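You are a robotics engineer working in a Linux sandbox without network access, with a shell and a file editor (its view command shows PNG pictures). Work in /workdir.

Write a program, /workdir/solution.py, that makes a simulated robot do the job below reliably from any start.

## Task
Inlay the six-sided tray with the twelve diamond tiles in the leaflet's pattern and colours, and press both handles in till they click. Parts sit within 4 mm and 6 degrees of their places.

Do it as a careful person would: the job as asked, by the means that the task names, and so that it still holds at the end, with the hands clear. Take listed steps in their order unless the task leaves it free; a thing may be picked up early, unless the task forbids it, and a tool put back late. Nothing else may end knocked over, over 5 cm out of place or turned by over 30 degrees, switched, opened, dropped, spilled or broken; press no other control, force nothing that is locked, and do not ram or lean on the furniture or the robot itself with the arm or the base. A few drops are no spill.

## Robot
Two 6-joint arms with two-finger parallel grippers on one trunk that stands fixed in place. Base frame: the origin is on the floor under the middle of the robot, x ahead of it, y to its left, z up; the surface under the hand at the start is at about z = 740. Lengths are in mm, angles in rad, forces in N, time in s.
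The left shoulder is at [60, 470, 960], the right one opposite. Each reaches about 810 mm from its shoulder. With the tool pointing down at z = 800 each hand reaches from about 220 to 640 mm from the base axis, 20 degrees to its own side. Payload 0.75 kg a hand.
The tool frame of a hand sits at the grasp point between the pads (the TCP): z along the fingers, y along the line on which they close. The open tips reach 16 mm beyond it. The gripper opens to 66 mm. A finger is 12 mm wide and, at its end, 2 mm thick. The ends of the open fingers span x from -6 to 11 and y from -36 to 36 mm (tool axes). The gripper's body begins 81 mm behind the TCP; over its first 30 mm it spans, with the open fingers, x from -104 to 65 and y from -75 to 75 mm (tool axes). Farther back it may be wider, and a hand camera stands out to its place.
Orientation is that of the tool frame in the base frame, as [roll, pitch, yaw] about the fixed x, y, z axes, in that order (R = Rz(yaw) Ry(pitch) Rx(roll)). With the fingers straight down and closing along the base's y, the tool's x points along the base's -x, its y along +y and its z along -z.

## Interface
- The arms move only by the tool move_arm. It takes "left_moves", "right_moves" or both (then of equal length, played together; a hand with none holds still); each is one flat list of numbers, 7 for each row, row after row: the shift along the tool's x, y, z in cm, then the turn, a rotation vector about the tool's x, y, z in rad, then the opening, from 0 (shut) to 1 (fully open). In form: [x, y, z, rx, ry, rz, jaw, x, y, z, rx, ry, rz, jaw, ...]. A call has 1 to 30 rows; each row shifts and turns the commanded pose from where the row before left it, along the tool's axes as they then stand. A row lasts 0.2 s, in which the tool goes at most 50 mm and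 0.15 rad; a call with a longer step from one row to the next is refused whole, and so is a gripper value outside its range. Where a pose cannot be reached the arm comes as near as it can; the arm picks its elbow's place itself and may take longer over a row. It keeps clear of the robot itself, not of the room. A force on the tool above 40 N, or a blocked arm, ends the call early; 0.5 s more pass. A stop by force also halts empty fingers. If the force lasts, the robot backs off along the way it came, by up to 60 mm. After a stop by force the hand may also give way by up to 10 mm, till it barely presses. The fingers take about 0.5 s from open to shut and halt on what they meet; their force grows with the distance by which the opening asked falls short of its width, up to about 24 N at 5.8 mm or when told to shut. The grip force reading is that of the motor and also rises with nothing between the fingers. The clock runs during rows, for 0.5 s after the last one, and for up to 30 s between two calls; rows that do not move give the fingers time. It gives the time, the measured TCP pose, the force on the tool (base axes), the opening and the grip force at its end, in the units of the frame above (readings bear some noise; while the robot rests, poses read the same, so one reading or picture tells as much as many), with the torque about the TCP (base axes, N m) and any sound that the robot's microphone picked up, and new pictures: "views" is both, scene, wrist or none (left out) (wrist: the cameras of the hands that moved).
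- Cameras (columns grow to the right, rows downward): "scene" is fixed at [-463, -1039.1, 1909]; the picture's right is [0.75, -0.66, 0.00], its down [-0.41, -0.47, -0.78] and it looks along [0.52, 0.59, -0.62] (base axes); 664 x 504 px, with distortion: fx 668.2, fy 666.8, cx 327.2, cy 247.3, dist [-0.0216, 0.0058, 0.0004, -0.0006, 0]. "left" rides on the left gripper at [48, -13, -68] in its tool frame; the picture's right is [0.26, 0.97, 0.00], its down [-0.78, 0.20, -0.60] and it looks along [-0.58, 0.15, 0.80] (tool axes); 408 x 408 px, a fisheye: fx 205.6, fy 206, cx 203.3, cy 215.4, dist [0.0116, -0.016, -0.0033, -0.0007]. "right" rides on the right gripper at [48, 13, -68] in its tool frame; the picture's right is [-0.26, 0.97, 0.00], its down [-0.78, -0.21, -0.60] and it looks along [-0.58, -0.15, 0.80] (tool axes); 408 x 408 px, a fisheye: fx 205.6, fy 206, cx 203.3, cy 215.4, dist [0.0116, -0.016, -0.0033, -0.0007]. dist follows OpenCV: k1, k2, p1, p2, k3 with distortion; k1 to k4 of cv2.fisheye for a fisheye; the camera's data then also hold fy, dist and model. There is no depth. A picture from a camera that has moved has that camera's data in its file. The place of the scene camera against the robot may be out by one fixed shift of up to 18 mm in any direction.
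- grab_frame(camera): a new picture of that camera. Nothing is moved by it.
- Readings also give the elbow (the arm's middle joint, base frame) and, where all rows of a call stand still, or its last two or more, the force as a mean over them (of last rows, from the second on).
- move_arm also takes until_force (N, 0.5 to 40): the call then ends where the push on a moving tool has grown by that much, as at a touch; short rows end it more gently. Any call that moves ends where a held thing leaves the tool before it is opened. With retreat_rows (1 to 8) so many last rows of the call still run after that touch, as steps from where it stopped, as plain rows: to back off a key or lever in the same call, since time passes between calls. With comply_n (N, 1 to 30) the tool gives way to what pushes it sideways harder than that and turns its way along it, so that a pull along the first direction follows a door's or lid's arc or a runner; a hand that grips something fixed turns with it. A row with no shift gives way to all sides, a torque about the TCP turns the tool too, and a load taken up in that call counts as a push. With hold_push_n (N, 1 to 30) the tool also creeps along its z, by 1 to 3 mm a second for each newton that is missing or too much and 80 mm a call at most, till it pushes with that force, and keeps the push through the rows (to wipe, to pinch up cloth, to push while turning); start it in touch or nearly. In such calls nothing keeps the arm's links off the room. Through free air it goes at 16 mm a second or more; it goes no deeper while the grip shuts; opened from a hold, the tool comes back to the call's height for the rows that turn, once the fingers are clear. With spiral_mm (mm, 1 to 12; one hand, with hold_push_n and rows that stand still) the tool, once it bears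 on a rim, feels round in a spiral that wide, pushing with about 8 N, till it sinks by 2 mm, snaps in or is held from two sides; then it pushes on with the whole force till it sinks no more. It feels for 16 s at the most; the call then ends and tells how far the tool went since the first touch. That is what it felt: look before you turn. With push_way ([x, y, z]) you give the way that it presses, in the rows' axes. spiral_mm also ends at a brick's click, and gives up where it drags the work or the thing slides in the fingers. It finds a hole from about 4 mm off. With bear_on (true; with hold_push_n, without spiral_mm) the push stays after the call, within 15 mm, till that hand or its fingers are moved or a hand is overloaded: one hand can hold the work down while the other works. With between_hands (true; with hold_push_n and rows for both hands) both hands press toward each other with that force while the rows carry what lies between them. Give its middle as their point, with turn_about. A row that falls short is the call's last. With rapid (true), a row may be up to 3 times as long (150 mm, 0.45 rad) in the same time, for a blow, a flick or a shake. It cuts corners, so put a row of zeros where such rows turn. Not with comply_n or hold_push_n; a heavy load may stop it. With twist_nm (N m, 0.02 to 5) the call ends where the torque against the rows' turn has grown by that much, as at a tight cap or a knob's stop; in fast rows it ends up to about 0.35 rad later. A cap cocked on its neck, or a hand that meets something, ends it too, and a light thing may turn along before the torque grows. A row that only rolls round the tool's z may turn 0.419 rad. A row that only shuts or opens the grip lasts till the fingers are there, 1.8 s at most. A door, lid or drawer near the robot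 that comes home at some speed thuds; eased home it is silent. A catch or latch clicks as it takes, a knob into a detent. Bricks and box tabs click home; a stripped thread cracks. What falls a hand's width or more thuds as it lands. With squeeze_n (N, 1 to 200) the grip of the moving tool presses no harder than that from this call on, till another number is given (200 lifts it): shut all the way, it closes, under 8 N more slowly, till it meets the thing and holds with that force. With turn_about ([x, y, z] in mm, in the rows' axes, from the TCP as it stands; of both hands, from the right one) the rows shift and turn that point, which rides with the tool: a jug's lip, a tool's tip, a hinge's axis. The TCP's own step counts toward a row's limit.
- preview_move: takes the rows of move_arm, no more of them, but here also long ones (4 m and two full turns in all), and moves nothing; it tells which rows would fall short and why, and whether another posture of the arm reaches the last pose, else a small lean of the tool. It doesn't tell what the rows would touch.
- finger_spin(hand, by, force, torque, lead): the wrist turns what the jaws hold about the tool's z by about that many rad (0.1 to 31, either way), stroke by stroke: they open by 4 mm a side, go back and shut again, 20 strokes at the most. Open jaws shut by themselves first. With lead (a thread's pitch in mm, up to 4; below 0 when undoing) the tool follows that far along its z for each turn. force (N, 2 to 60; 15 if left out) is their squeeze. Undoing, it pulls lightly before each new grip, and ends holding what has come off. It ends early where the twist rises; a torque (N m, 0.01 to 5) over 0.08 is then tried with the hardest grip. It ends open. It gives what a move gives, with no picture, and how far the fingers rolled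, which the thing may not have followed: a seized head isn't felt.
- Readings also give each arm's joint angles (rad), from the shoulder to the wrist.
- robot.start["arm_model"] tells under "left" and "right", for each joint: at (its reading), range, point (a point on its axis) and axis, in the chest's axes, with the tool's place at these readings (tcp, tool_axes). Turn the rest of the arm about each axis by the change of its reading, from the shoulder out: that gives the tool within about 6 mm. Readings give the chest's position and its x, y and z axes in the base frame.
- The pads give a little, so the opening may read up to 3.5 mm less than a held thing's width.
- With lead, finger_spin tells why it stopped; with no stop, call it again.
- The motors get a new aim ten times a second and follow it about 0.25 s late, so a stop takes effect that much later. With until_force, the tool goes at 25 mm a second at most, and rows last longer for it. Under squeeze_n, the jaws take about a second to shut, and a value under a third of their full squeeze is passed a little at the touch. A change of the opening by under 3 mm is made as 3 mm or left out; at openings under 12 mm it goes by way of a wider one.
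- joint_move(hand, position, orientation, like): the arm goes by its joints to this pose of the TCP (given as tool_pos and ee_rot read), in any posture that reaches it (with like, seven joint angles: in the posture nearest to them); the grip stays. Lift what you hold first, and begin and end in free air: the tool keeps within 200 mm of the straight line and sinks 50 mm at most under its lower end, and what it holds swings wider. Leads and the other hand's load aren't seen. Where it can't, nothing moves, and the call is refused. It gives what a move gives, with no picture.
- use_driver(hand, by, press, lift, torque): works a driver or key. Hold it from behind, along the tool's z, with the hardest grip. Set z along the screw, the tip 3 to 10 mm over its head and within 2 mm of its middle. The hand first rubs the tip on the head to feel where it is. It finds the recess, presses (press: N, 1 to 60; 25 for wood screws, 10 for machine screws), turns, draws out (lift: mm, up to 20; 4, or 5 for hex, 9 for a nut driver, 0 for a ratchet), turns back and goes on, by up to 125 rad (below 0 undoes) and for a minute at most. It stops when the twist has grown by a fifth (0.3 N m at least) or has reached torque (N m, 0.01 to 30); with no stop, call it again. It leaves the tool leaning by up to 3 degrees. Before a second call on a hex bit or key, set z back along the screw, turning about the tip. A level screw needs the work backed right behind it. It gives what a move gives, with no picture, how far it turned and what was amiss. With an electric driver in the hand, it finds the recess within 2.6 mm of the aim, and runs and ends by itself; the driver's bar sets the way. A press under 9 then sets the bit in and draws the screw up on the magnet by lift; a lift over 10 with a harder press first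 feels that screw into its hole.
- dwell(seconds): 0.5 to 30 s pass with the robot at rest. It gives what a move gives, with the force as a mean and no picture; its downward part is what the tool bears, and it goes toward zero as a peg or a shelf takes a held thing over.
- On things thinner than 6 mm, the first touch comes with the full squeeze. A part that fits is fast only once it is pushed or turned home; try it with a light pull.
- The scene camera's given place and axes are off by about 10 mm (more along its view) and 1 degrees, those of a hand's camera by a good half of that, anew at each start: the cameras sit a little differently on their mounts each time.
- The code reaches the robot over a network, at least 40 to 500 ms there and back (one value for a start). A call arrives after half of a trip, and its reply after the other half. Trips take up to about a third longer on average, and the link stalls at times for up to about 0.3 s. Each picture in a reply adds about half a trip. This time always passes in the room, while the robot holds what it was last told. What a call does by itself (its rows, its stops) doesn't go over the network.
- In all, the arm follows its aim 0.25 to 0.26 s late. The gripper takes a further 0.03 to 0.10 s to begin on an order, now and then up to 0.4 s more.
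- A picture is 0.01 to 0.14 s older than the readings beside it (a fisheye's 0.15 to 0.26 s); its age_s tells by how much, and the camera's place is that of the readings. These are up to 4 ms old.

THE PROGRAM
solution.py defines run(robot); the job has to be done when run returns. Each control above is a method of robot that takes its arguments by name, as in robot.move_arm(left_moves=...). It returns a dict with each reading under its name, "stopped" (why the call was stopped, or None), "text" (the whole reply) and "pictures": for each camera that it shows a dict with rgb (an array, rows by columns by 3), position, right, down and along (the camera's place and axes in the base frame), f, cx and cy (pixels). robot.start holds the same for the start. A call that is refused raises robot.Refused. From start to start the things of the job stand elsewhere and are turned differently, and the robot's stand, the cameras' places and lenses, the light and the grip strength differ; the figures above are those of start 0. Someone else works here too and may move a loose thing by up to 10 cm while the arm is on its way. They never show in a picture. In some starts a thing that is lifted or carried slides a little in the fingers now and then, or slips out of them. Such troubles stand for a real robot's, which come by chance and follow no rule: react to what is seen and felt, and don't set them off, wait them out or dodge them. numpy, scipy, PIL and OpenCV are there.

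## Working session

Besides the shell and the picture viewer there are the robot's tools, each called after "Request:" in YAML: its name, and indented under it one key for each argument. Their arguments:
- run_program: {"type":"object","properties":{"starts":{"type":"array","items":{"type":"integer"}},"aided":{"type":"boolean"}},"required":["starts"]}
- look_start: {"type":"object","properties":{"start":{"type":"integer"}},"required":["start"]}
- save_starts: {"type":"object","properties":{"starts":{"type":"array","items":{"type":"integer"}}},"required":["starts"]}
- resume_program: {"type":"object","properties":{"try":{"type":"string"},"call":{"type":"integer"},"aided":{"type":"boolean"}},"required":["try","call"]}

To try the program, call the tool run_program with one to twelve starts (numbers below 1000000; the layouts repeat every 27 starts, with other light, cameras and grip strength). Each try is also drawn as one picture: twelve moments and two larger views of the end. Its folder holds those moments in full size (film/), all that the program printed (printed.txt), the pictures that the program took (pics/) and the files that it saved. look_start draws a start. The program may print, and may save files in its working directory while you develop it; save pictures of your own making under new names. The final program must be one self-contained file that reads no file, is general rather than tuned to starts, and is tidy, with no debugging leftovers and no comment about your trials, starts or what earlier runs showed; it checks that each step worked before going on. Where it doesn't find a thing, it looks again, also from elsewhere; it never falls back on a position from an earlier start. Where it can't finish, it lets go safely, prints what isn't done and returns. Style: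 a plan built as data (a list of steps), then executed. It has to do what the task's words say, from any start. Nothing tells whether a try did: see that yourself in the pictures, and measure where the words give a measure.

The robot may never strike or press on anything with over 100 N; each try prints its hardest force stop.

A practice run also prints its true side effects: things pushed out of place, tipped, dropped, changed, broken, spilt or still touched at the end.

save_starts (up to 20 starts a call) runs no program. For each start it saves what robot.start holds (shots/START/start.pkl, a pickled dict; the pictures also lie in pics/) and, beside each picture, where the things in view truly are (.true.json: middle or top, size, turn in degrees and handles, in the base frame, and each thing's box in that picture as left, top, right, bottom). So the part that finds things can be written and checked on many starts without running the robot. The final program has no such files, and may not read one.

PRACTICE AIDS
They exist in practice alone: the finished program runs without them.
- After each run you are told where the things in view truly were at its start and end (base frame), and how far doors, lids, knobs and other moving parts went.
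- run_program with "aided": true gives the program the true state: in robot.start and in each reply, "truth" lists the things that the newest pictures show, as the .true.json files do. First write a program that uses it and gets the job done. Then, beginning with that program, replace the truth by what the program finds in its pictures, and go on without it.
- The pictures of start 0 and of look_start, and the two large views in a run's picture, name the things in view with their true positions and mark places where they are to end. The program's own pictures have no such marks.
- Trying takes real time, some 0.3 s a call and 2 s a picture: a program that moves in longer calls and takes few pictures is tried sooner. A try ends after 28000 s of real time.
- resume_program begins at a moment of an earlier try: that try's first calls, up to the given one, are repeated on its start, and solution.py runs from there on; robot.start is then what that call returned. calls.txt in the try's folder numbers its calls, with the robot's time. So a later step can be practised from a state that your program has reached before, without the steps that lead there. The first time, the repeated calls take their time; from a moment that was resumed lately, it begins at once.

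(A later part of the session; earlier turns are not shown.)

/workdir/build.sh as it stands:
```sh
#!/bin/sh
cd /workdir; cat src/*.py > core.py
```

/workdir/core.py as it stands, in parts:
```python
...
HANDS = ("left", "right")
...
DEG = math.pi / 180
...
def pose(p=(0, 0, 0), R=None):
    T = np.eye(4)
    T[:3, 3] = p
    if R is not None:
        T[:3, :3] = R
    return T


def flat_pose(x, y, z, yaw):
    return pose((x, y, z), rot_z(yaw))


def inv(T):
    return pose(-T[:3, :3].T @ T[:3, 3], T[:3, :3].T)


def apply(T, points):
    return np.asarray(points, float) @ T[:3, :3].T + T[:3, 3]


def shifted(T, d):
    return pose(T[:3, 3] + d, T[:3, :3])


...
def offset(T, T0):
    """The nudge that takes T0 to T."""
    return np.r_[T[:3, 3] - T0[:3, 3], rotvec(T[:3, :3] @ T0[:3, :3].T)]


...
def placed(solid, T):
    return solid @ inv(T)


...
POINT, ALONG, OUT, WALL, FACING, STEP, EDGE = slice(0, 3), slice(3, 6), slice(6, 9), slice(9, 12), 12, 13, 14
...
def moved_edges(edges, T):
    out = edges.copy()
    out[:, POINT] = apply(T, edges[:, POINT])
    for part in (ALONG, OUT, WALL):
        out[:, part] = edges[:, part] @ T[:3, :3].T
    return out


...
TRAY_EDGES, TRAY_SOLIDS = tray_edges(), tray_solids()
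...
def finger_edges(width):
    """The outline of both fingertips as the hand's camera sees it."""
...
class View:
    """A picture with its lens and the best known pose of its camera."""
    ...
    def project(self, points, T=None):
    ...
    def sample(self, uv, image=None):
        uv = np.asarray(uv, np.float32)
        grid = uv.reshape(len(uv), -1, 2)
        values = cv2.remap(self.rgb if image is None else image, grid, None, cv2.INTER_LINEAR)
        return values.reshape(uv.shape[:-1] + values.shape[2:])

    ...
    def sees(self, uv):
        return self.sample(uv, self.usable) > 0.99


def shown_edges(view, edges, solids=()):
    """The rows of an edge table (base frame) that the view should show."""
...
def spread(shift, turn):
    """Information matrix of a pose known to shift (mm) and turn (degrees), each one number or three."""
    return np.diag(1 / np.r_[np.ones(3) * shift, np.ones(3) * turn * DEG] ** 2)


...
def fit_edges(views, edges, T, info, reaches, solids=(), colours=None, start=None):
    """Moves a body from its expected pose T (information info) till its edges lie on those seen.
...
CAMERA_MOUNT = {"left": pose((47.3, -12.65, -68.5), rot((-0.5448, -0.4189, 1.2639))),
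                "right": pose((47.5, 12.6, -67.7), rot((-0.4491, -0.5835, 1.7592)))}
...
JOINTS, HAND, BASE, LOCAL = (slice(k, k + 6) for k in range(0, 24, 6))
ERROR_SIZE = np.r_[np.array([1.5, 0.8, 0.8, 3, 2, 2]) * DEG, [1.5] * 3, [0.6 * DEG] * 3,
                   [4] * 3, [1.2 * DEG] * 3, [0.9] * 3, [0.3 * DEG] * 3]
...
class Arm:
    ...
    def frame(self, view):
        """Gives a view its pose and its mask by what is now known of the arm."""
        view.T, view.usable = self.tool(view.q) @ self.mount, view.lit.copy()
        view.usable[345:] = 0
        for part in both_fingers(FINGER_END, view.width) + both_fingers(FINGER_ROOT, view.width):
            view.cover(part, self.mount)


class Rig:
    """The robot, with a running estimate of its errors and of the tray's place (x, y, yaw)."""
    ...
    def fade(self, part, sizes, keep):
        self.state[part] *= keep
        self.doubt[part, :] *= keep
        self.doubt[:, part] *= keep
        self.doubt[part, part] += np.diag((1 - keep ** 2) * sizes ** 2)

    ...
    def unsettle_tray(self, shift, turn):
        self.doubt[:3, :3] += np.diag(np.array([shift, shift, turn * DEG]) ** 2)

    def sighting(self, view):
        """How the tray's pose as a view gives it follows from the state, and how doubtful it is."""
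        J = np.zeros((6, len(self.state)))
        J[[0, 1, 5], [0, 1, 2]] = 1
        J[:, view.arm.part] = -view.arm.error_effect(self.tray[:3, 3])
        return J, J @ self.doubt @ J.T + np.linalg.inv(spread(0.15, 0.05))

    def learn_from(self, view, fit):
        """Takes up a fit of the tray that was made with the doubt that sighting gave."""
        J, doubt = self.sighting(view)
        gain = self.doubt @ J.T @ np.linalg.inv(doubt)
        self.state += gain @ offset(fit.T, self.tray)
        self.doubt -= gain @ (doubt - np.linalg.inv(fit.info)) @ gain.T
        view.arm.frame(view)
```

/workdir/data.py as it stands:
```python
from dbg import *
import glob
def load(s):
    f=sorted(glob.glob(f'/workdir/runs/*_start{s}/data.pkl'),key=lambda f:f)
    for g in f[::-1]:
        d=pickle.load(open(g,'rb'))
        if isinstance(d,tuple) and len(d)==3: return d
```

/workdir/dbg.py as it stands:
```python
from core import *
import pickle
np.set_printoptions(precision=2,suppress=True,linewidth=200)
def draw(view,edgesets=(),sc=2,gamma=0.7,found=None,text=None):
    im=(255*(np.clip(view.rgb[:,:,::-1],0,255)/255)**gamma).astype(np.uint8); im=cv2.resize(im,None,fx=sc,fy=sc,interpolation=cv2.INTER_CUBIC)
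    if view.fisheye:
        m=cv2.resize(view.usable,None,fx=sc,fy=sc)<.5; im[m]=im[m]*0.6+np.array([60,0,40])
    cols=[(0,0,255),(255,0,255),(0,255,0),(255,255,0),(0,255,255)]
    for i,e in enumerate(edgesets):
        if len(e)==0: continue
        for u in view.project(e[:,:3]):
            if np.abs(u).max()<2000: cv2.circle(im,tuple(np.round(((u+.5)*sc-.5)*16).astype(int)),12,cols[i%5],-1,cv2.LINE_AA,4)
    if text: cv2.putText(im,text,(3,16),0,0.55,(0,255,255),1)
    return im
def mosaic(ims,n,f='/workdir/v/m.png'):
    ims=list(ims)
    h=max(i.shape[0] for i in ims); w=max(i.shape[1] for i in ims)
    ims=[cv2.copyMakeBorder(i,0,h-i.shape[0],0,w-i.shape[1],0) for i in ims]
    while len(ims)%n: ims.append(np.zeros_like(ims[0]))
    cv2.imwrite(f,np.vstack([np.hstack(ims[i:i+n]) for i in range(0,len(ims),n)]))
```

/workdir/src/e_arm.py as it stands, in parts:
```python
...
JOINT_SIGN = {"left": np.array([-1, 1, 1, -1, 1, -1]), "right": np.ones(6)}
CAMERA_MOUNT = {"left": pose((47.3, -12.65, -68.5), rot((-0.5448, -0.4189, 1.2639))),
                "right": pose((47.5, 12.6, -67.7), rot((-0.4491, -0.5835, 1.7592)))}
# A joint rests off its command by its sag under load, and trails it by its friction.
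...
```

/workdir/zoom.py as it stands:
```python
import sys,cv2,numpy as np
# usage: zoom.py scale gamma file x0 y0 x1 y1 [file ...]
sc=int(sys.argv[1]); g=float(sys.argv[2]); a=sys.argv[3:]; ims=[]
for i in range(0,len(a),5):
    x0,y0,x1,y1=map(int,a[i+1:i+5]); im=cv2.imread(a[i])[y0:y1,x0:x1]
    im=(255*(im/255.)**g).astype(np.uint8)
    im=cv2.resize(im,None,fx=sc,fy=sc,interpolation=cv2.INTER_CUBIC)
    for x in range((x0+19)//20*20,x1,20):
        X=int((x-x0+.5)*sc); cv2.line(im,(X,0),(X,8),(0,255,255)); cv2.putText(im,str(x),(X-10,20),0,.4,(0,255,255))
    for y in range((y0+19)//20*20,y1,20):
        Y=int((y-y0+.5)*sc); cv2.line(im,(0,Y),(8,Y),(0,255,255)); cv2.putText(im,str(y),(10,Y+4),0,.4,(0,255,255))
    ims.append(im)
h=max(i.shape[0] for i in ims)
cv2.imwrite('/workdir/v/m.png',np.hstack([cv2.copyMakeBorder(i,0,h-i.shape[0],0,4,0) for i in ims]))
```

View /workdir/v/m.png

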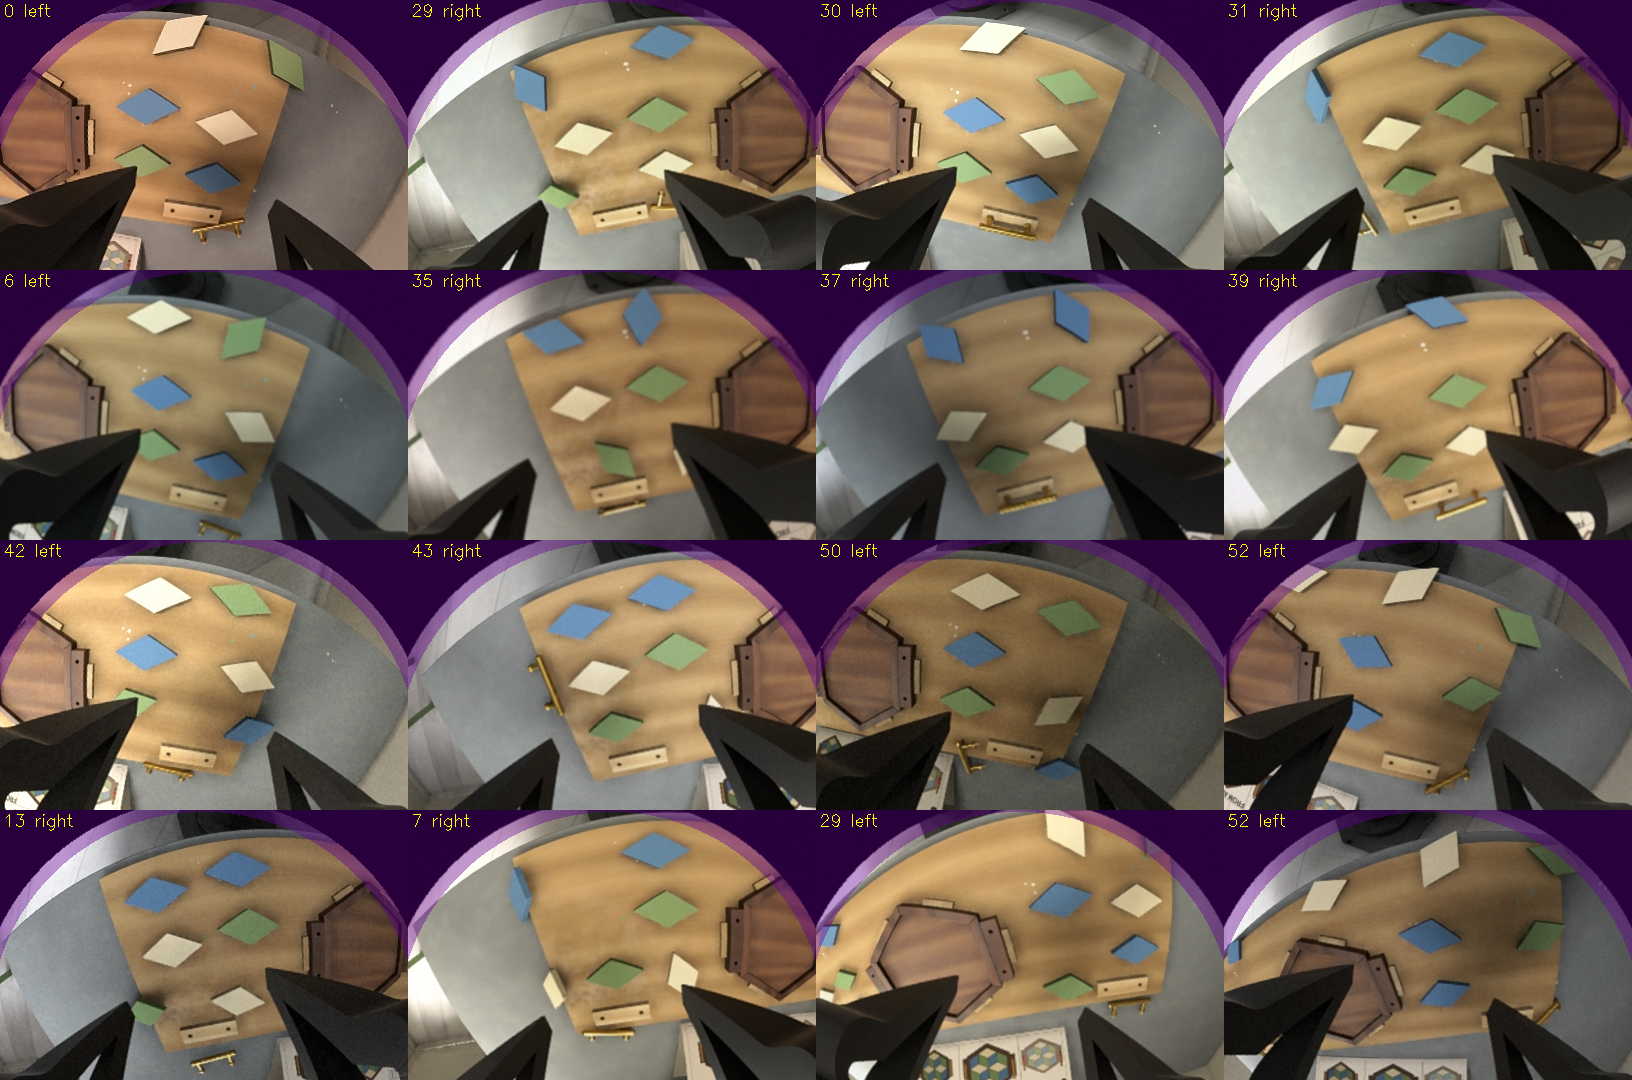

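```bash
cd /workdir && cat >> data.py <<'E'
STARTS=[0,29,30,31,6,35,37,39,42,43,50,52,13,7]
class FakeRobot:
    Refused=RuntimeError
    def __init__(s): s.start=pickle.load(open('/workdir/shots/0/start.pkl','rb'))
def setq(rig,arm,q):
    rig.fade(slice(arm.part.start+LOCAL.start,arm.part.stop),ERROR_SIZE[LOCAL],math.exp(-np.linalg.norm(q-arm.q)/0.6)); arm.q=q.copy()
def mkview(rig,d):
    arm=rig.arms[HANDS.index(d['hand'])]; v=View(d['pic']); v.arm,v.q,v.width,v.tag,v.truth=arm,d['q'],d['width'],d['tag'],d['truth']; setq(rig,arm,d['q']); arm.frame(v); return v
def tray_truth(T): return [t for t in T if 'tray' in t['name'] and 'leaf' not in t['name']][0]
E
cat > src/f_find.py <<'E'

# ---------------------------------------------------------------- finding things


def fit_mount(arm, views):
    """Finds where the camera sits on the hand from the outline of the open fingers."""
    nominal = CAMERA_MOUNT[arm.hand]
    for view in views:
        view.T, view.usable = nominal, view.lit
    edges, origin = finger_edges(views[0].width), np.eye(4)
    fit = max((fit_edges(views, edges, origin, spread(8, 0.7), (12, 6, 3, 2), start=pose(shift))
               for shift in [(0, 0, 0), *(7 * np.eye(3)), *(-7 * np.eye(3))]), key=lambda f: f.met)
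    arm.mount = inv(fit.T) @ nominal
    for view in views:
        arm.frame(view)
    return fit


def fit_tray(rig, view, edges=TRAY_EDGES, solids=()):
    """Fits the tray in a view, from as many starts as the doubt about it calls for."""
    tray, doubt = rig.tray, rig.sighting(view)[1]
    wide = math.sqrt(doubt[0, 0] + doubt[1, 1])
    pixels = 3 * wide * view.focal[0] / np.linalg.norm(view.T[:3, 3] - tray[:3, 3])
    reaches = [r for r in (16, 10, 6) if r < 1.6 * pixels] + [4, 2.5, 2]
    starts = [(0, 0, 0)] + [(wide * math.cos(a), wide * math.sin(a), 0) for a in np.arange(6) * 60 * DEG if wide > 4]
    return max((fit_edges([view], edges, tray, np.linalg.inv(doubt), reaches, start=shifted(tray, s),
                          solids=lambda T: [placed(solid, T) for solid in TRAY_SOLIDS] + list(solids))
                for s in starts), key=lambda f: f.met)
E
./build.sh; cat > t2.py <<'E'
from data import *
import time
out={}
for s in STARTS:
    t0=time.time(); D,T,S=load(s); rig=Rig(FakeRobot()); c=tray_truth(T)['centre']; rig.state[:2]=c[:2]; rig.unsettle_tray(.5,.2)
    V=[]
    for a in rig.arms:
        f=fit_mount(a,[mkview(rig,d) for d in D if d['hand']==a.hand and d['tag'] in('V0','V3','V1','V2')]); print(s,a.hand,'mount',offset(f.T,np.eye(4))*[1,1,1,57,57,57],round(f.share,2),end=' | ')
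        for d in sorted([d for d in D if d['hand']==a.hand],key=lambda d:d['tag']!='V3'):
            v=mkview(rig,d)
            n=len(shown_edges(v,moved_edges(TRAY_EDGES,rig.tray)))
            if n>80:
                f=fit_tray(rig,v); e=offset(f.T,rig.tray)
                print(f"{d['tag'][:2]} {np.linalg.norm(e[:3]):.0f} {f.met}/{f.sought}",end='; ')
                if f.share>.35: rig.learn_from(v,f); v.fit=f
            V.append(v)
        print()
    for v in V:
        if not hasattr(v,'fit'): 
            rig.state[v.arm.part][LOCAL]=0; v.arm.frame(v)
    out[s]=(V,T,rig.tray)
    for v in V: v.hand=v.arm.hand; v.mount=v.arm.mount; v.arm=None; v.rgb=v.rgb.astype(np.uint8); v.usable=v.usable.astype(np.uint8); v.lit=None
pickle.dump(out,open('v/views.pkl','wb'))
E
time python3 t2.py
```

```text
0 left mount [ 2.62  1.18 -3.08  0.41  0.5   0.09] 0.99 | V3 14 362/478; V0 2 321/351; V1 2 105/144; 
0 right mount [ 7.9   0.18  4.37 -0.43  0.79 -0.95] 0.4 | V3 13 317/431; V0 7 320/337; V1 2 85/105; 
29 left mount [-1.12  1.52  5.76 -0.18  0.22  0.5 ] 0.99 | V3 9 363/461; V0 3 186/202; V1 1 133/176; ho 2 251/305; ho 0 247/304; 
29 right mount [-2.73 -6.24  8.05 -0.14 -0.02 -0.14] 0.96 | V3 2 384/458; V0 1 307/319; V1 1 223/245; ha 1 77/109; 
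30 left mount [ 0.78  2.02  1.3   0.36  0.11 -0.2 ] 0.99 | V3 2 332/453; V0 1 405/427; V1 2 158/216; ho 11 79/138; ha 2 43/88; 
30 right mount [ 7.11  0.66 -2.13 -0.01  0.16  0.03] 0.97 | V3 14 329/460; V0 8 289/293; V1 1 186/213; 
31 left mount [ 8.19 -4.   -6.77  0.04  0.02 -0.27] 0.98 | V3 5 325/401; V0 4 388/410; 
31 right mount [ 6.54 -0.47  2.47 -0.45 -0.13 -0.01] 0.92 | V3 14 333/432; V0 5 332/335; V1 2 147/170; 
6 left mount [ 5.74  2.02 -0.47  0.63 -0.03 -0.48] 0.99 | V3 10 415/469; V0 1 185/197; V1 2 173/212; 
6 right mount [-6.66  1.07  5.08  0.66 -1.04 -1.7 ] 0.7 | V3 13 378/485; V0 6 294/335; V1 4 150/190; 
35 left mount [ 8.46 -3.34  3.5   0.13  0.36 -0.14] 0.99 | V3 10 360/470; V0 4 443/451; V1 3 120/164; 
35 right mount [11.62  0.08 -9.2  -0.16 -0.34  1.52] 0.76 | V3 11 378/431; V0 12 255/290; V1 3 136/159; 
37 left mount [-1.4   0.33 -0.19 -0.13 -0.08  0.31] 0.99 | V3 5 366/482; V0 3 236/255; V1 2 178/236; 
37 right mount [ 9.04 -2.21 -5.6   0.    0.13  0.19] 0.98 | V3 6 452/491; V0 1 312/319; V1 1 166/194; 
39 left mount [10.66  1.63 -2.84 -0.01 -0.54 -0.42] 0.83 | V3 7 379/486; V0 3 371/384; 
39 right mount [ 1.47 -2.98  7.53 -0.19 -0.   -0.66] 0.99 | V3 31 293/490; V0 1 131/237; V1 13 170/288; ha 7 109/115; 
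42 left mount [5.18 0.33 0.01 0.34 0.44 0.39] 0.99 | V3 12 364/477; V0 4 364/378; 
42 right mount [ 7.13 -2.11 -7.53 -0.14 -0.11  0.26] 0.96 | V3 6 334/443; V0 4 227/242; V1 0 196/220; 
43 left mount [ 6.46 -1.76  8.08  0.64  0.29  0.48] 0.99 | V3 9 382/471; V0 2 384/394; V1 2 114/140; 
43 right mount [ 3.91  6.95 -6.47 -0.35 -0.22 -0.22] 0.96 | V3 10 302/396; V0 6 268/282; V1 1 115/142; 
50 left mount [-1.08  0.38 -1.85  0.68  0.87  0.19] 0.96 | V3 11 353/489; V0 3 278/304; V1 2 259/309; 
50 right mount [ 4.19  2.12  6.2   0.18 -0.24 -0.41] 0.96 | V3 11 362/446; V0 2 291/299; V1 2 74/85; 
52 left mount [ 6.71 -3.35 -1.12  0.36  0.18  0.11] 0.99 | V3 10 272/364; V0 5 231/243; V1 2 86/92; 
52 right mount [ 2.11  3.9  -6.9  -0.43 -0.08  0.44] 0.97 | V3 11 382/464; V0 4 428/437; V1 3 230/277; 
13 left mount [ 0.27 -3.1  -6.61  0.26  0.14 -0.06] 0.97 | V3 9 377/519; V0 4 421/444; V1 3 271/333; 
13 right mount [ 8.33  0.96 -6.49 -0.34 -0.11  1.69] 0.86 | V3 12 303/408; V0 6 235/257; V1 1 165/196; 
7 left mount [ 1.22  4.69 -3.45 -0.04  0.41  0.51] 0.98 | V3 11 412/543; V0 2 512/514; V1 3 210/270; 
7 right mount [-1.01 -0.24 -2.83 -0.19 -0.1   0.21] 0.94 | V3 8 333/450; V0 1 264/290; V1 1 235/246; ho 2 109/121; 
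real	0m18.390s
user	0m17.935s
sys	0m0.402s
```

```bash
cd /workdir && python3 - <<'E'
p='/workdir/src/f_find.py'; s=open(p).read()
a=s.index("def fit_mount"); b=s.index("def fit_tray")
s=s[:a]+'''def fit_mount(arm, views):
    """Finds where the camera sits on the hand from the dark outline of the open fingers."""
    nominal, edges = CAMERA_MOUNT[arm.hand], finger_edges(views[0].width)
    for view in views:
        view.T, view.usable = nominal, view.lit
    light = cv2.GaussianBlur(np.log(np.mean([view.rgb.mean(2) for view in views], 0) + 10), (0, 0), 1.5)
    shifts = np.array(list(itertools.product(np.arange(-18, 18.1, 1.5), repeat=3)))
    outside, inside = (view.sample(view.project(edges[::3, POINT] + way * edges[::3, OUT] + shifts[:, None]), light)
                       for way in (2.0, -1.0))
    best = shifts[np.argsort(-np.minimum(outside - inside, 0.9).sum(1))[:4]]
    fit = max((fit_edges(views, edges, np.eye(4), spread(8, 0.7), (5, 3, 2, 2), start=pose(shift)) for shift in best),
              key=lambda f: f.met)
    arm.mount = inv(fit.T) @ nominal
    for view in views:
        arm.frame(view)
    return fit


'''+s[b:]
open(p,'w').write(s)
E
./build.sh; time python3 t2.py | cut -c1-150
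```

```text
0 left mount [ 2.62  1.18 -3.09  0.41  0.5   0.09] 0.99 | V3 14 362/478; V0 2 321/351; V1 2 105/144; 
0 right mount [13.32 -5.71 -4.6  -0.54  0.59  0.29] 0.92 | V3 6 312/418; V0 6 310/316; V1 1 97/105; 
29 left mount [-1.12  1.52  5.75 -0.17  0.22  0.5 ] 0.99 | V3 9 365/461; V0 3 186/202; V1 1 133/177; ho 2 250/308; ho 0 250/306; 
29 right mount [-2.73 -6.24  8.05 -0.14 -0.01 -0.15] 0.96 | V3 2 384/458; V0 1 307/319; V1 1 223/245; ha 1 77/109; 
30 left mount [ 0.78  2.02  1.3   0.36  0.11 -0.2 ] 0.99 | V3 2 332/453; V0 1 405/427; V1 2 158/216; ho 11 79/138; ha 2 43/88; 
30 right mount [ 7.11  0.66 -2.13 -0.01  0.17  0.02] 0.97 | V3 14 329/460; V0 8 289/293; V1 1 186/213; 
31 left mount [ 8.19 -3.99 -6.77  0.05  0.02 -0.26] 0.98 | V3 5 339/394; V0 4 385/410; 
31 right mount [ 6.54 -0.47  2.47 -0.44 -0.13 -0.01] 0.92 | V3 14 333/432; V0 5 332/335; V1 2 147/170; 
6 left mount [ 5.74  2.02 -0.47  0.62 -0.02 -0.48] 0.99 | V3 10 416/470; V0 1 185/197; V1 2 173/212; 
6 right mount [-3.12  5.23 -4.16 -0.21 -0.15  0.25] 0.94 | V3 1 392/505; V0 2 317/358; V1 2 221/268; 
35 left mount [ 8.46 -3.34  3.5   0.13  0.36 -0.14] 0.99 | V3 10 360/470; V0 4 443/451; V1 3 121/164; 
35 right mount [ 9.9  -3.7  -2.77  0.    0.38  0.35] 0.93 | V3 6 374/409; V0 4 231/250; V1 0 95/103; 
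37 left mount [-1.4   0.33 -0.19 -0.12 -0.08  0.32] 0.99 | V3 5 367/483; V0 3 233/254; V1 2 178/236; 
37 right mount [ 9.04 -2.21 -5.6   0.01  0.14  0.2 ] 0.98 | V3 6 452/491; V0 1 312/319; V1 1 167/194; 
39 left mount [ 8.97  5.01  3.13 -0.1   0.09  0.57] 0.98 | V3 4 375/474; V0 1 364/369; V1 2 70/83; 
39 right mount [ 1.47 -2.98  7.53 -0.2  -0.   -0.66] 0.99 | V3 32 293/490; V0 1 131/237; V1 13 168/290; ha 7 109/116; 
42 left mount [5.18 0.33 0.01 0.34 0.44 0.39] 0.99 | V3 12 365/477; V0 4 364/378; 
42 right mount [ 7.13 -2.11 -7.53 -0.14 -0.11  0.26] 0.96 | V3 6 334/443; V0 4 227/242; V1 0 196/220; 
43 left mount [ 6.47 -1.77  8.07  0.64  0.26  0.48] 0.99 | V3 10 381/470; V0 2 382/391; V1 2 112/138; 
43 right mount [ 3.91  6.95 -6.47 -0.35 -0.22 -0.22] 0.96 | V3 10 302/396; V0 6 268/282; V1 1 115/142; 
50 left mount [-1.08  0.38 -1.85  0.68  0.87  0.19] 0.96 | V3 11 353/488; V0 3 277/301; V1 2 259/309; 
50 right mount [ 4.19  2.12  6.19  0.18 -0.24 -0.41] 0.96 | V3 11 362/446; V0 2 291/299; V1 2 74/85; 
52 left mount [ 6.71 -3.35 -1.12  0.36  0.18  0.11] 0.99 | V3 10 272/364; V0 5 231/243; V1 2 86/92; 
52 right mount [ 2.11  3.9  -6.9  -0.43 -0.08  0.44] 0.97 | V3 11 382/464; V0 4 428/437; V1 3 230/277; 
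13 left mount [ 0.27 -3.1  -6.61  0.26  0.14 -0.05] 0.97 | V3 9 377/519; V0 4 421/444; V1 3 271/333; 
13 right mount [ 6.49 -2.68 -0.1  -0.37  0.37  0.27] 0.94 | V3 6 299/394; V0 2 208/226; V1 1 124/142; 
7 left mount [ 1.22  4.69 -3.45 -0.04  0.42  0.51] 0.98 | V3 11 412/543; V0 2 512/514; V1 3 210/270; 
7 right mount [-1.01 -0.24 -2.83 -0.19 -0.1   0.21] 0.94 | V3 8 333/450; V0 1 264/290; V1 1 235/246; ho 2 109/121; 
real	0m18.855s
user	0m17.985s
sys	0m0.884s
```

```bash
cd /workdir && sed -i 's/pose((47.3, -12.65, -68.5)/pose((43.5, -12.65, -68.0)/; s/pose((47.5, 12.6, -67.7)/pose((43.5, 12.6, -67.5)/' src/e_arm.py && ./build.sh && cat >> data.py <<'E'
def views():
    out=pickle.load(open('/workdir/v/views.pkl','rb'))
    for s,(V,T,tray) in out.items():
        for v in V: v.rgb=v.rgb.astype(np.float32); v.usable=v.usable.astype(np.float32)
    return out
E
cat > t1.py <<'E'
from data import *
A=views(); rng=np.random.default_rng(0)
print([ (t['name'],t['size']) for t in A[0][1] if 'tile' not in t['name']], [t['size'] for t in A[0][1] if 'tile' in t['name']][:2])
def lc(c): c=np.log(c+6); return np.c_[c[:,0]-c[:,1],c[:,2]-c[:,1],c[:,1]]
S={}
for s,(V,T,tray) in A.items():
    for v in V:
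        def get(P):
            uv=v.project(P); ok=v.sees(uv); return v.sample(uv)[ok]
        c=tray[:3,3]; P=np.c_[rng.uniform(-190,150,3000),rng.uniform(-425,425,3000),np.zeros(3000)]; P=P[np.hypot(P[:,0],P[:,1])>160]+c
        for t in v.truth:
            if 'tile' in t['name'] or 'handle' in t['name']: P=P[np.linalg.norm((P-t['centre'])[:,:2],axis=1)>60]
        b=get(P)
        if len(b)<30: continue
        ref=np.median(lc(b),0); S.setdefault('ref',[]).append(ref[None])
        def add(k,P,n=25):
            x=get(P)
            if len(x): S.setdefault(k,[]).append((lc(x)-ref)[rng.permutation(len(x))[:n]])
        add('board',P,60)
        add('table',np.c_[rng.uniform(-150,250,200),rng.choice([-1,1],200)*rng.uniform(500,600,200),np.full(200,-15)]+c)
        add('tray',np.c_[rng.uniform(-70,70,(200,2)),np.full(200,12)]+c)
        add('holder',np.c_[rng.uniform(110,120,100),rng.choice([-1,1],100)*rng.uniform(310,350,100),np.full(100,12)]+c,6)
        for t in v.truth:
            if 'tile' in t['name'] and np.linalg.norm(v.T[:3,3]-t['centre'])<420: add(t['name'].split()[0],np.c_[rng.uniform(-9,9,(8,2)),np.full(8,6)]+t['centre'])
im=np.full((900,1700,3),255,np.uint8); col=dict(board=(60,150,220),table=(128,128,128),tray=(20,20,120),holder=(255,0,255),cream=(0,0,0),green=(0,170,0),blue=(255,60,0))
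for k,x in S.items():
    x=np.vstack(x); print(k,len(x),np.percentile(x,[2,50,98],axis=0).T.round(2).tolist())
    if k in col:
        for u,w,l in x[:4000]: cv2.circle(im,(int(600+u*700),int(780-w*650)),1,col[k],-1); cv2.circle(im,(int(1350+l*230),int(780-w*650)),1,col[k],-1)
cv2.imwrite('v/m.png',cv2.resize(im,None,fx=.75,fy=.75,interpolation=cv2.INTER_AREA))
E
python3 t1.py
```

```text
[('brass handle', [14.0, 104.0, 46.0]), ('brass handle', [14.0, 104.0, 46.0]), ('six-sided tray', [273.0, 260.0, 20.0]), ('inlay carrying board', [860.0, 350.0, 27.0]), ('tray leaflet', [420.0, 193.0, 265.0])] [[96.0, 55.0, 12.0], [96.0, 55.0, 12.0]]
ref 228 [[0.11, 0.2, 0.31], [-0.45, -0.38, -0.31], [4.57, 5.05, 5.35]]
board 13646 [[-0.09, 0.0, 0.05], [-0.07, 0.0, 0.12], [-0.71, 0.0, 0.27]]
table 4658 [[-0.25, -0.22, -0.18], [0.29, 0.34, 0.38], [-0.56, -0.07, 0.37]]
tray 2404 [[-0.07, 0.09, 0.15], [0.03, 0.12, 0.27], [-0.73, -0.39, 0.24]]
holder 1175 [[-0.16, -0.04, 0.0], [-0.02, 0.05, 0.16], [-0.39, 0.14, 0.36]]
cream 1742 [[-0.22, -0.15, -0.12], [0.12, 0.19, 0.35], [-0.44, 0.36, 0.53]]
green 1437 [[-0.39, -0.35, -0.31], [-0.05, -0.01, 0.02], [-0.37, 0.09, 0.28]]
blue 1283 [[-0.53, -0.49, -0.38], [0.54, 0.58, 0.62], [-0.66, -0.08, 0.1]]
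```

View /workdir/v/m.png

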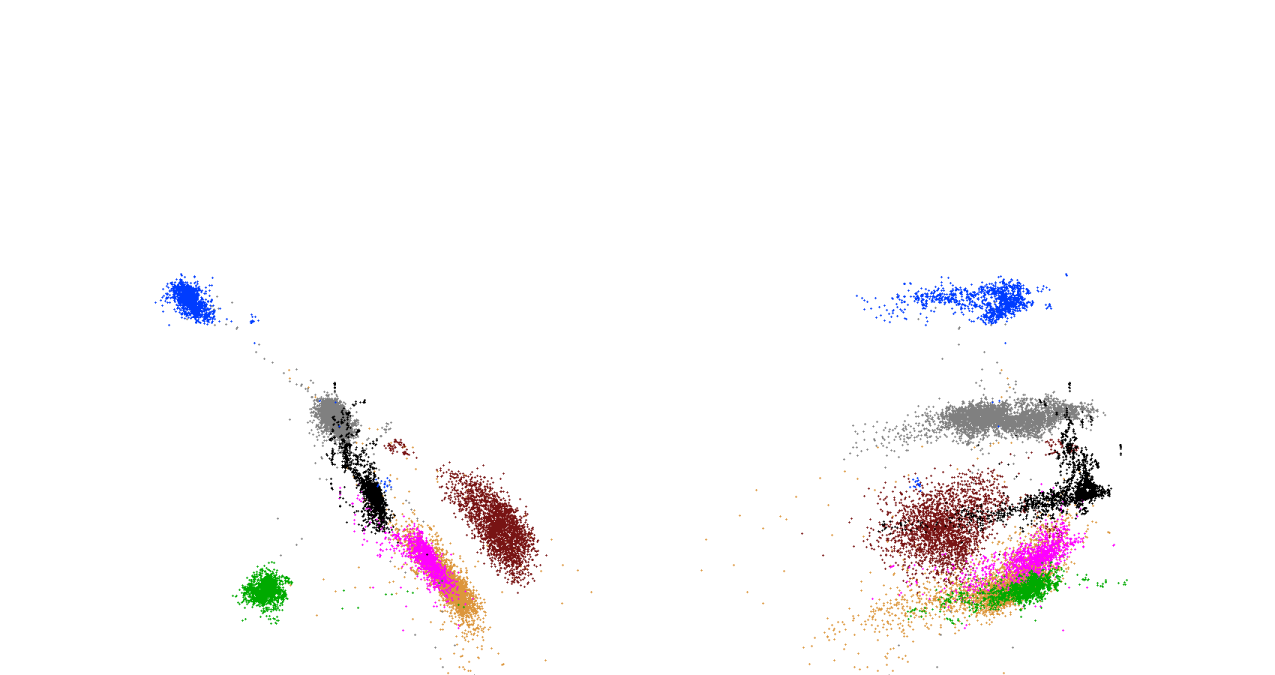

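```bash
cd /workdir && cat > t1.py <<'E'
from data import *
A=views(); rng=np.random.default_rng(0)
def lc(c): c=np.log(c+6); return np.stack([c[...,0]-c[...,1],c[...,2]-c[...,1],c[...,1]],-1)
ims=[];dev=[]
for s,(V,T,tray) in A.items():
  for h in HANDS:
    refs=[]
    for v in V:
        if v.hand!=h: continue
        c=tray[:3,3]; P=np.c_[rng.uniform(-190,150,3000),rng.uniform(-425,425,3000),np.zeros(3000)]; P=P[np.hypot(P[:,0],P[:,1])>160]+c
        uv=v.project(P); b=v.sample(uv)[v.sees(uv)]
        if len(b)>30: refs.append(np.median(lc(b),0))
    refs=np.array(refs); ref=np.median(refs[:4],0); dev.append(refs-ref)
    v=[v for v in V if v.hand==h and v.tag=='handle'][0]
    t=min([t for t in v.truth if 'handle' in t['name']],key=lambda t:np.linalg.norm(v.T[:3,3]-t['centre']))
    u0=np.clip(v.project(np.array(t['centre'],float)).astype(int),[80,60],328); x=lc(cv2.GaussianBlur(v.rgb,(0,0),.6))-ref
    crop=lambda a:a[u0[1]-60:u0[1]+60,u0[0]-80:u0[0]+80]
    m=np.clip((-x[...,1]+.1)/.5,0,1)*255
    ims.append(cv2.resize(np.vstack([crop(v.rgb[:,:,::-1]),crop(np.dstack([m]*3))]).astype(np.uint8),None,fx=1.45,fy=1.45,interpolation=cv2.INTER_CUBIC))
print(np.vstack(dev).std(0))
mosaic(ims,7)
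E
python3 t1.py
```

```text
[0.01 0.01 0.11]
```

View /workdir/v/m.png

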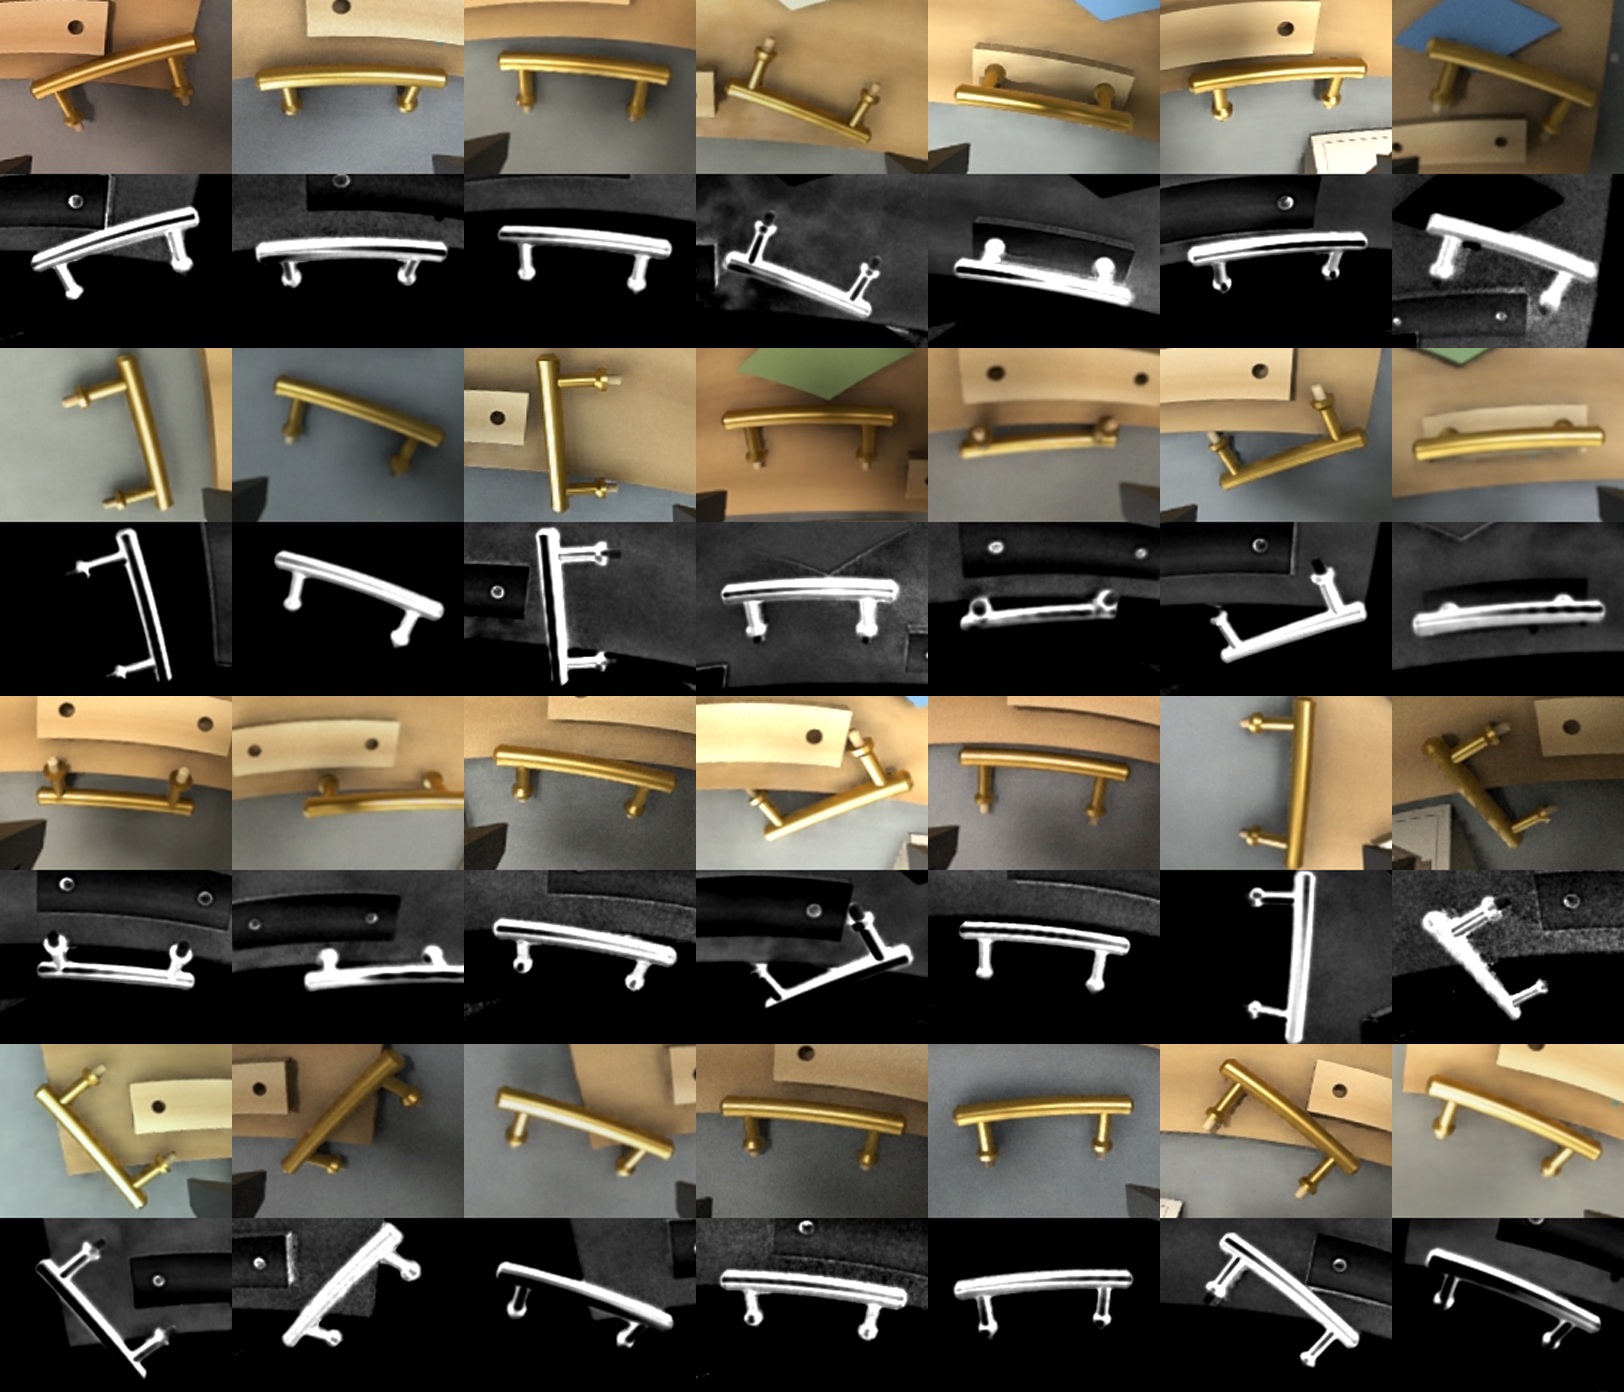

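```bash
cd /workdir && python3 zoom.py 6 0.8 runs/004_start9/pics/039_left.png 160 60 260 210 runs/004_start9/pics/041_left.png 130 120 290 230
```

```text
(no output)
```

View /workdir/v/m.png

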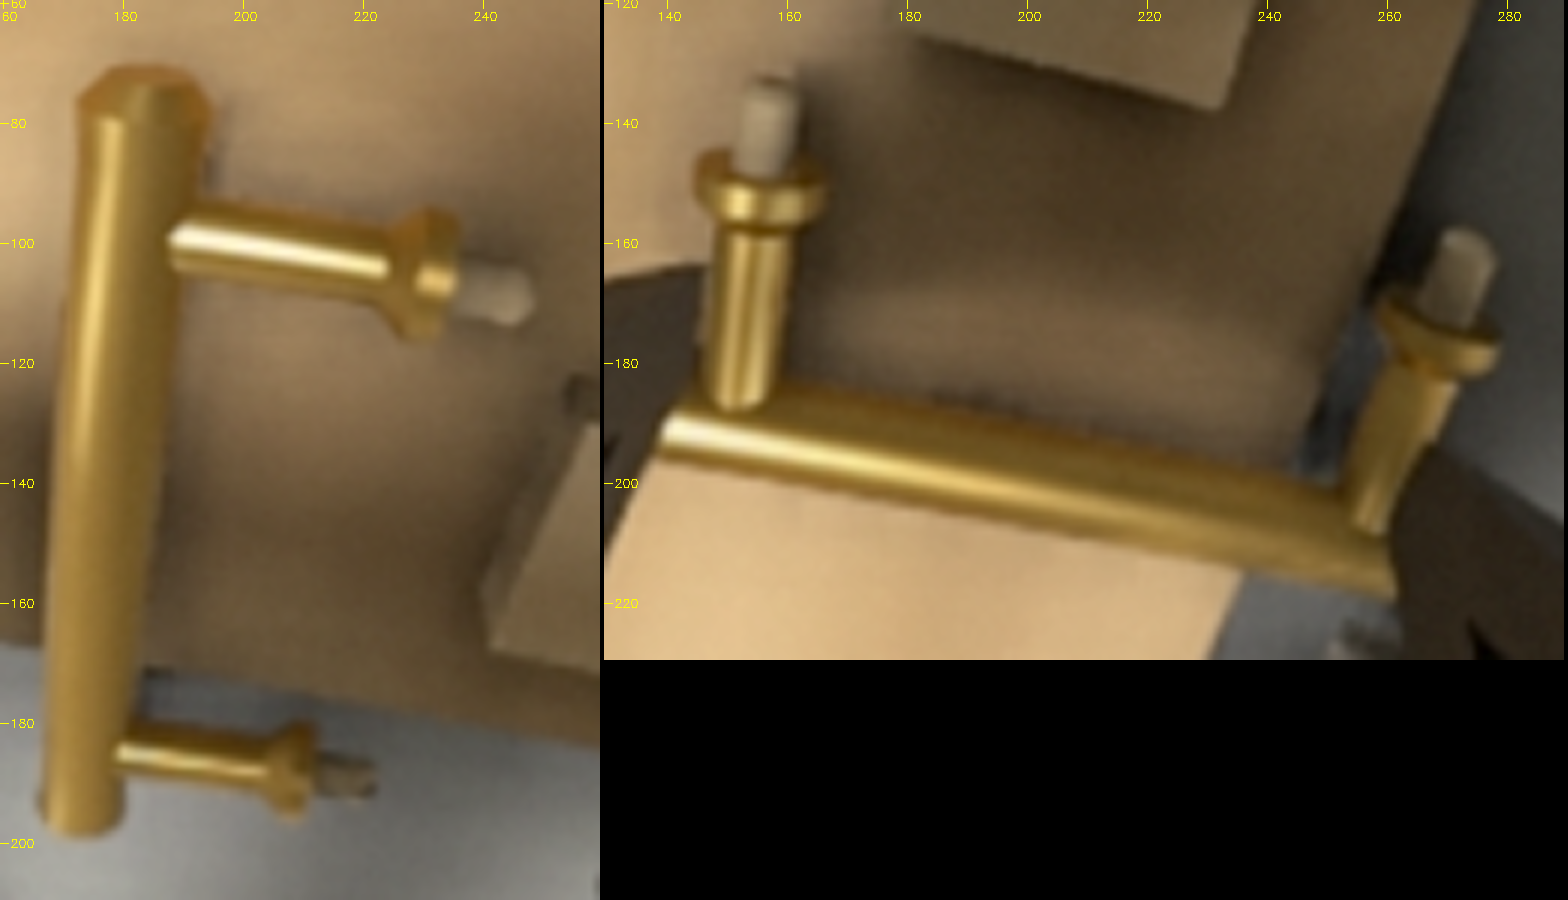

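```bash
cd /workdir && cat > t1.py <<'E'
from data import *
A=views(); ims=[]
for s,(V,T,tray) in A.items():
    L=[t for t in T if 'leaflet' in t['name']]
    print(s,tray[:2,3].round(),[(np.array(t['centre'])[:2]-tray[:2,3]).round().tolist()+[t['yaw'],t['size']] for t in L],[ (np.array(t['centre'])[:2]-tray[:2,3]).round().tolist() for t in T if 'handle' in t['name']])
    if not L: continue
    t=L[0]; F=flat_pose(*t['centre'][:2],740,(t['yaw']+90)*DEG)
    a,b=np.meshgrid(np.arange(210,-210,-1.),np.arange(280,0,-1.)); P=apply(F,np.stack([-96+b*.33,a,b*.944],-1))
    best=max(V,key=lambda v:v.sees(v.project(P[150:,230:]))[::4,::4].sum()/np.linalg.norm(v.T[:3,3]-P[200,320])**1.5)
    ims.append(best.sample(best.project(P))[:,:,::-1].astype(np.uint8))
mosaic(ims,4)
E
python3 t1.py
```

```text
0 [545.  25.] [[301.0, 21.0, -93.0, [420.0, 193.0, 265.0]]] [[153.0, 392.0], [169.0, -359.0]]
29 [495. -25.] [[311.0, -5.0, -91.0, [420.0, 193.0, 265.0]]] [[192.0, 359.0], [109.0, -216.0]]
30 [595.  75.] [[310.0, -47.0, -88.0, [420.0, 193.0, 265.0]]] [[115.0, 330.0], [161.0, -293.0]]
31 [595.  25.] [[303.0, 10.0, -93.0, [420.0, 193.0, 265.0]]] [[81.0, 370.0], [100.0, -484.0]]
6 [495. -25.] [[311.0, -11.0, -86.0, [420.0, 193.0, 265.0]]] [[216.0, 399.0], [124.0, -244.0]]
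35 [595.  75.] [[280.0, 79.0, -87.0, [420.0, 193.0, 265.0]]] [[85.0, 217.0], [162.0, -339.0]]
37 [495. -25.] [[286.0, 49.0, -95.0, [420.0, 193.0, 265.0]]] [[159.0, 375.0], [115.0, -330.0]]
39 [495.  75.] [[281.0, 24.0, -92.0, [420.0, 193.0, 265.0]]] [[161.0, 323.0], [142.0, -284.0]]
42 [495.  75.] [[279.0, 5.0, -89.0, [420.0, 193.0, 265.0]]] [[172.0, 297.0], [150.0, -287.0]]
43 [495.  75.] [[313.0, -18.0, -102.0, [420.0, 193.0, 265.0]]] [[182.0, 297.0], [-59.0, -442.0]]
50 [495. -25.] [[265.0, 0.0, -90.0, [420.0, 193.0, 265.0]]] [[154.0, 252.0], [128.0, -395.0]]
52 [545. -75.] [] [[142.0, 418.0], [147.0, -435.0]]
13 [495.  75.] [[313.0, -5.0, -101.0, [420.0, 193.0, 265.0]]] [[164.0, 299.0], [218.0, -338.0]]
7 [445. 125.] [[288.0, -15.0, -95.0, [420.0, 193.0, 265.0]]] [[149.0, 263.0], [171.0, -366.0]]
```

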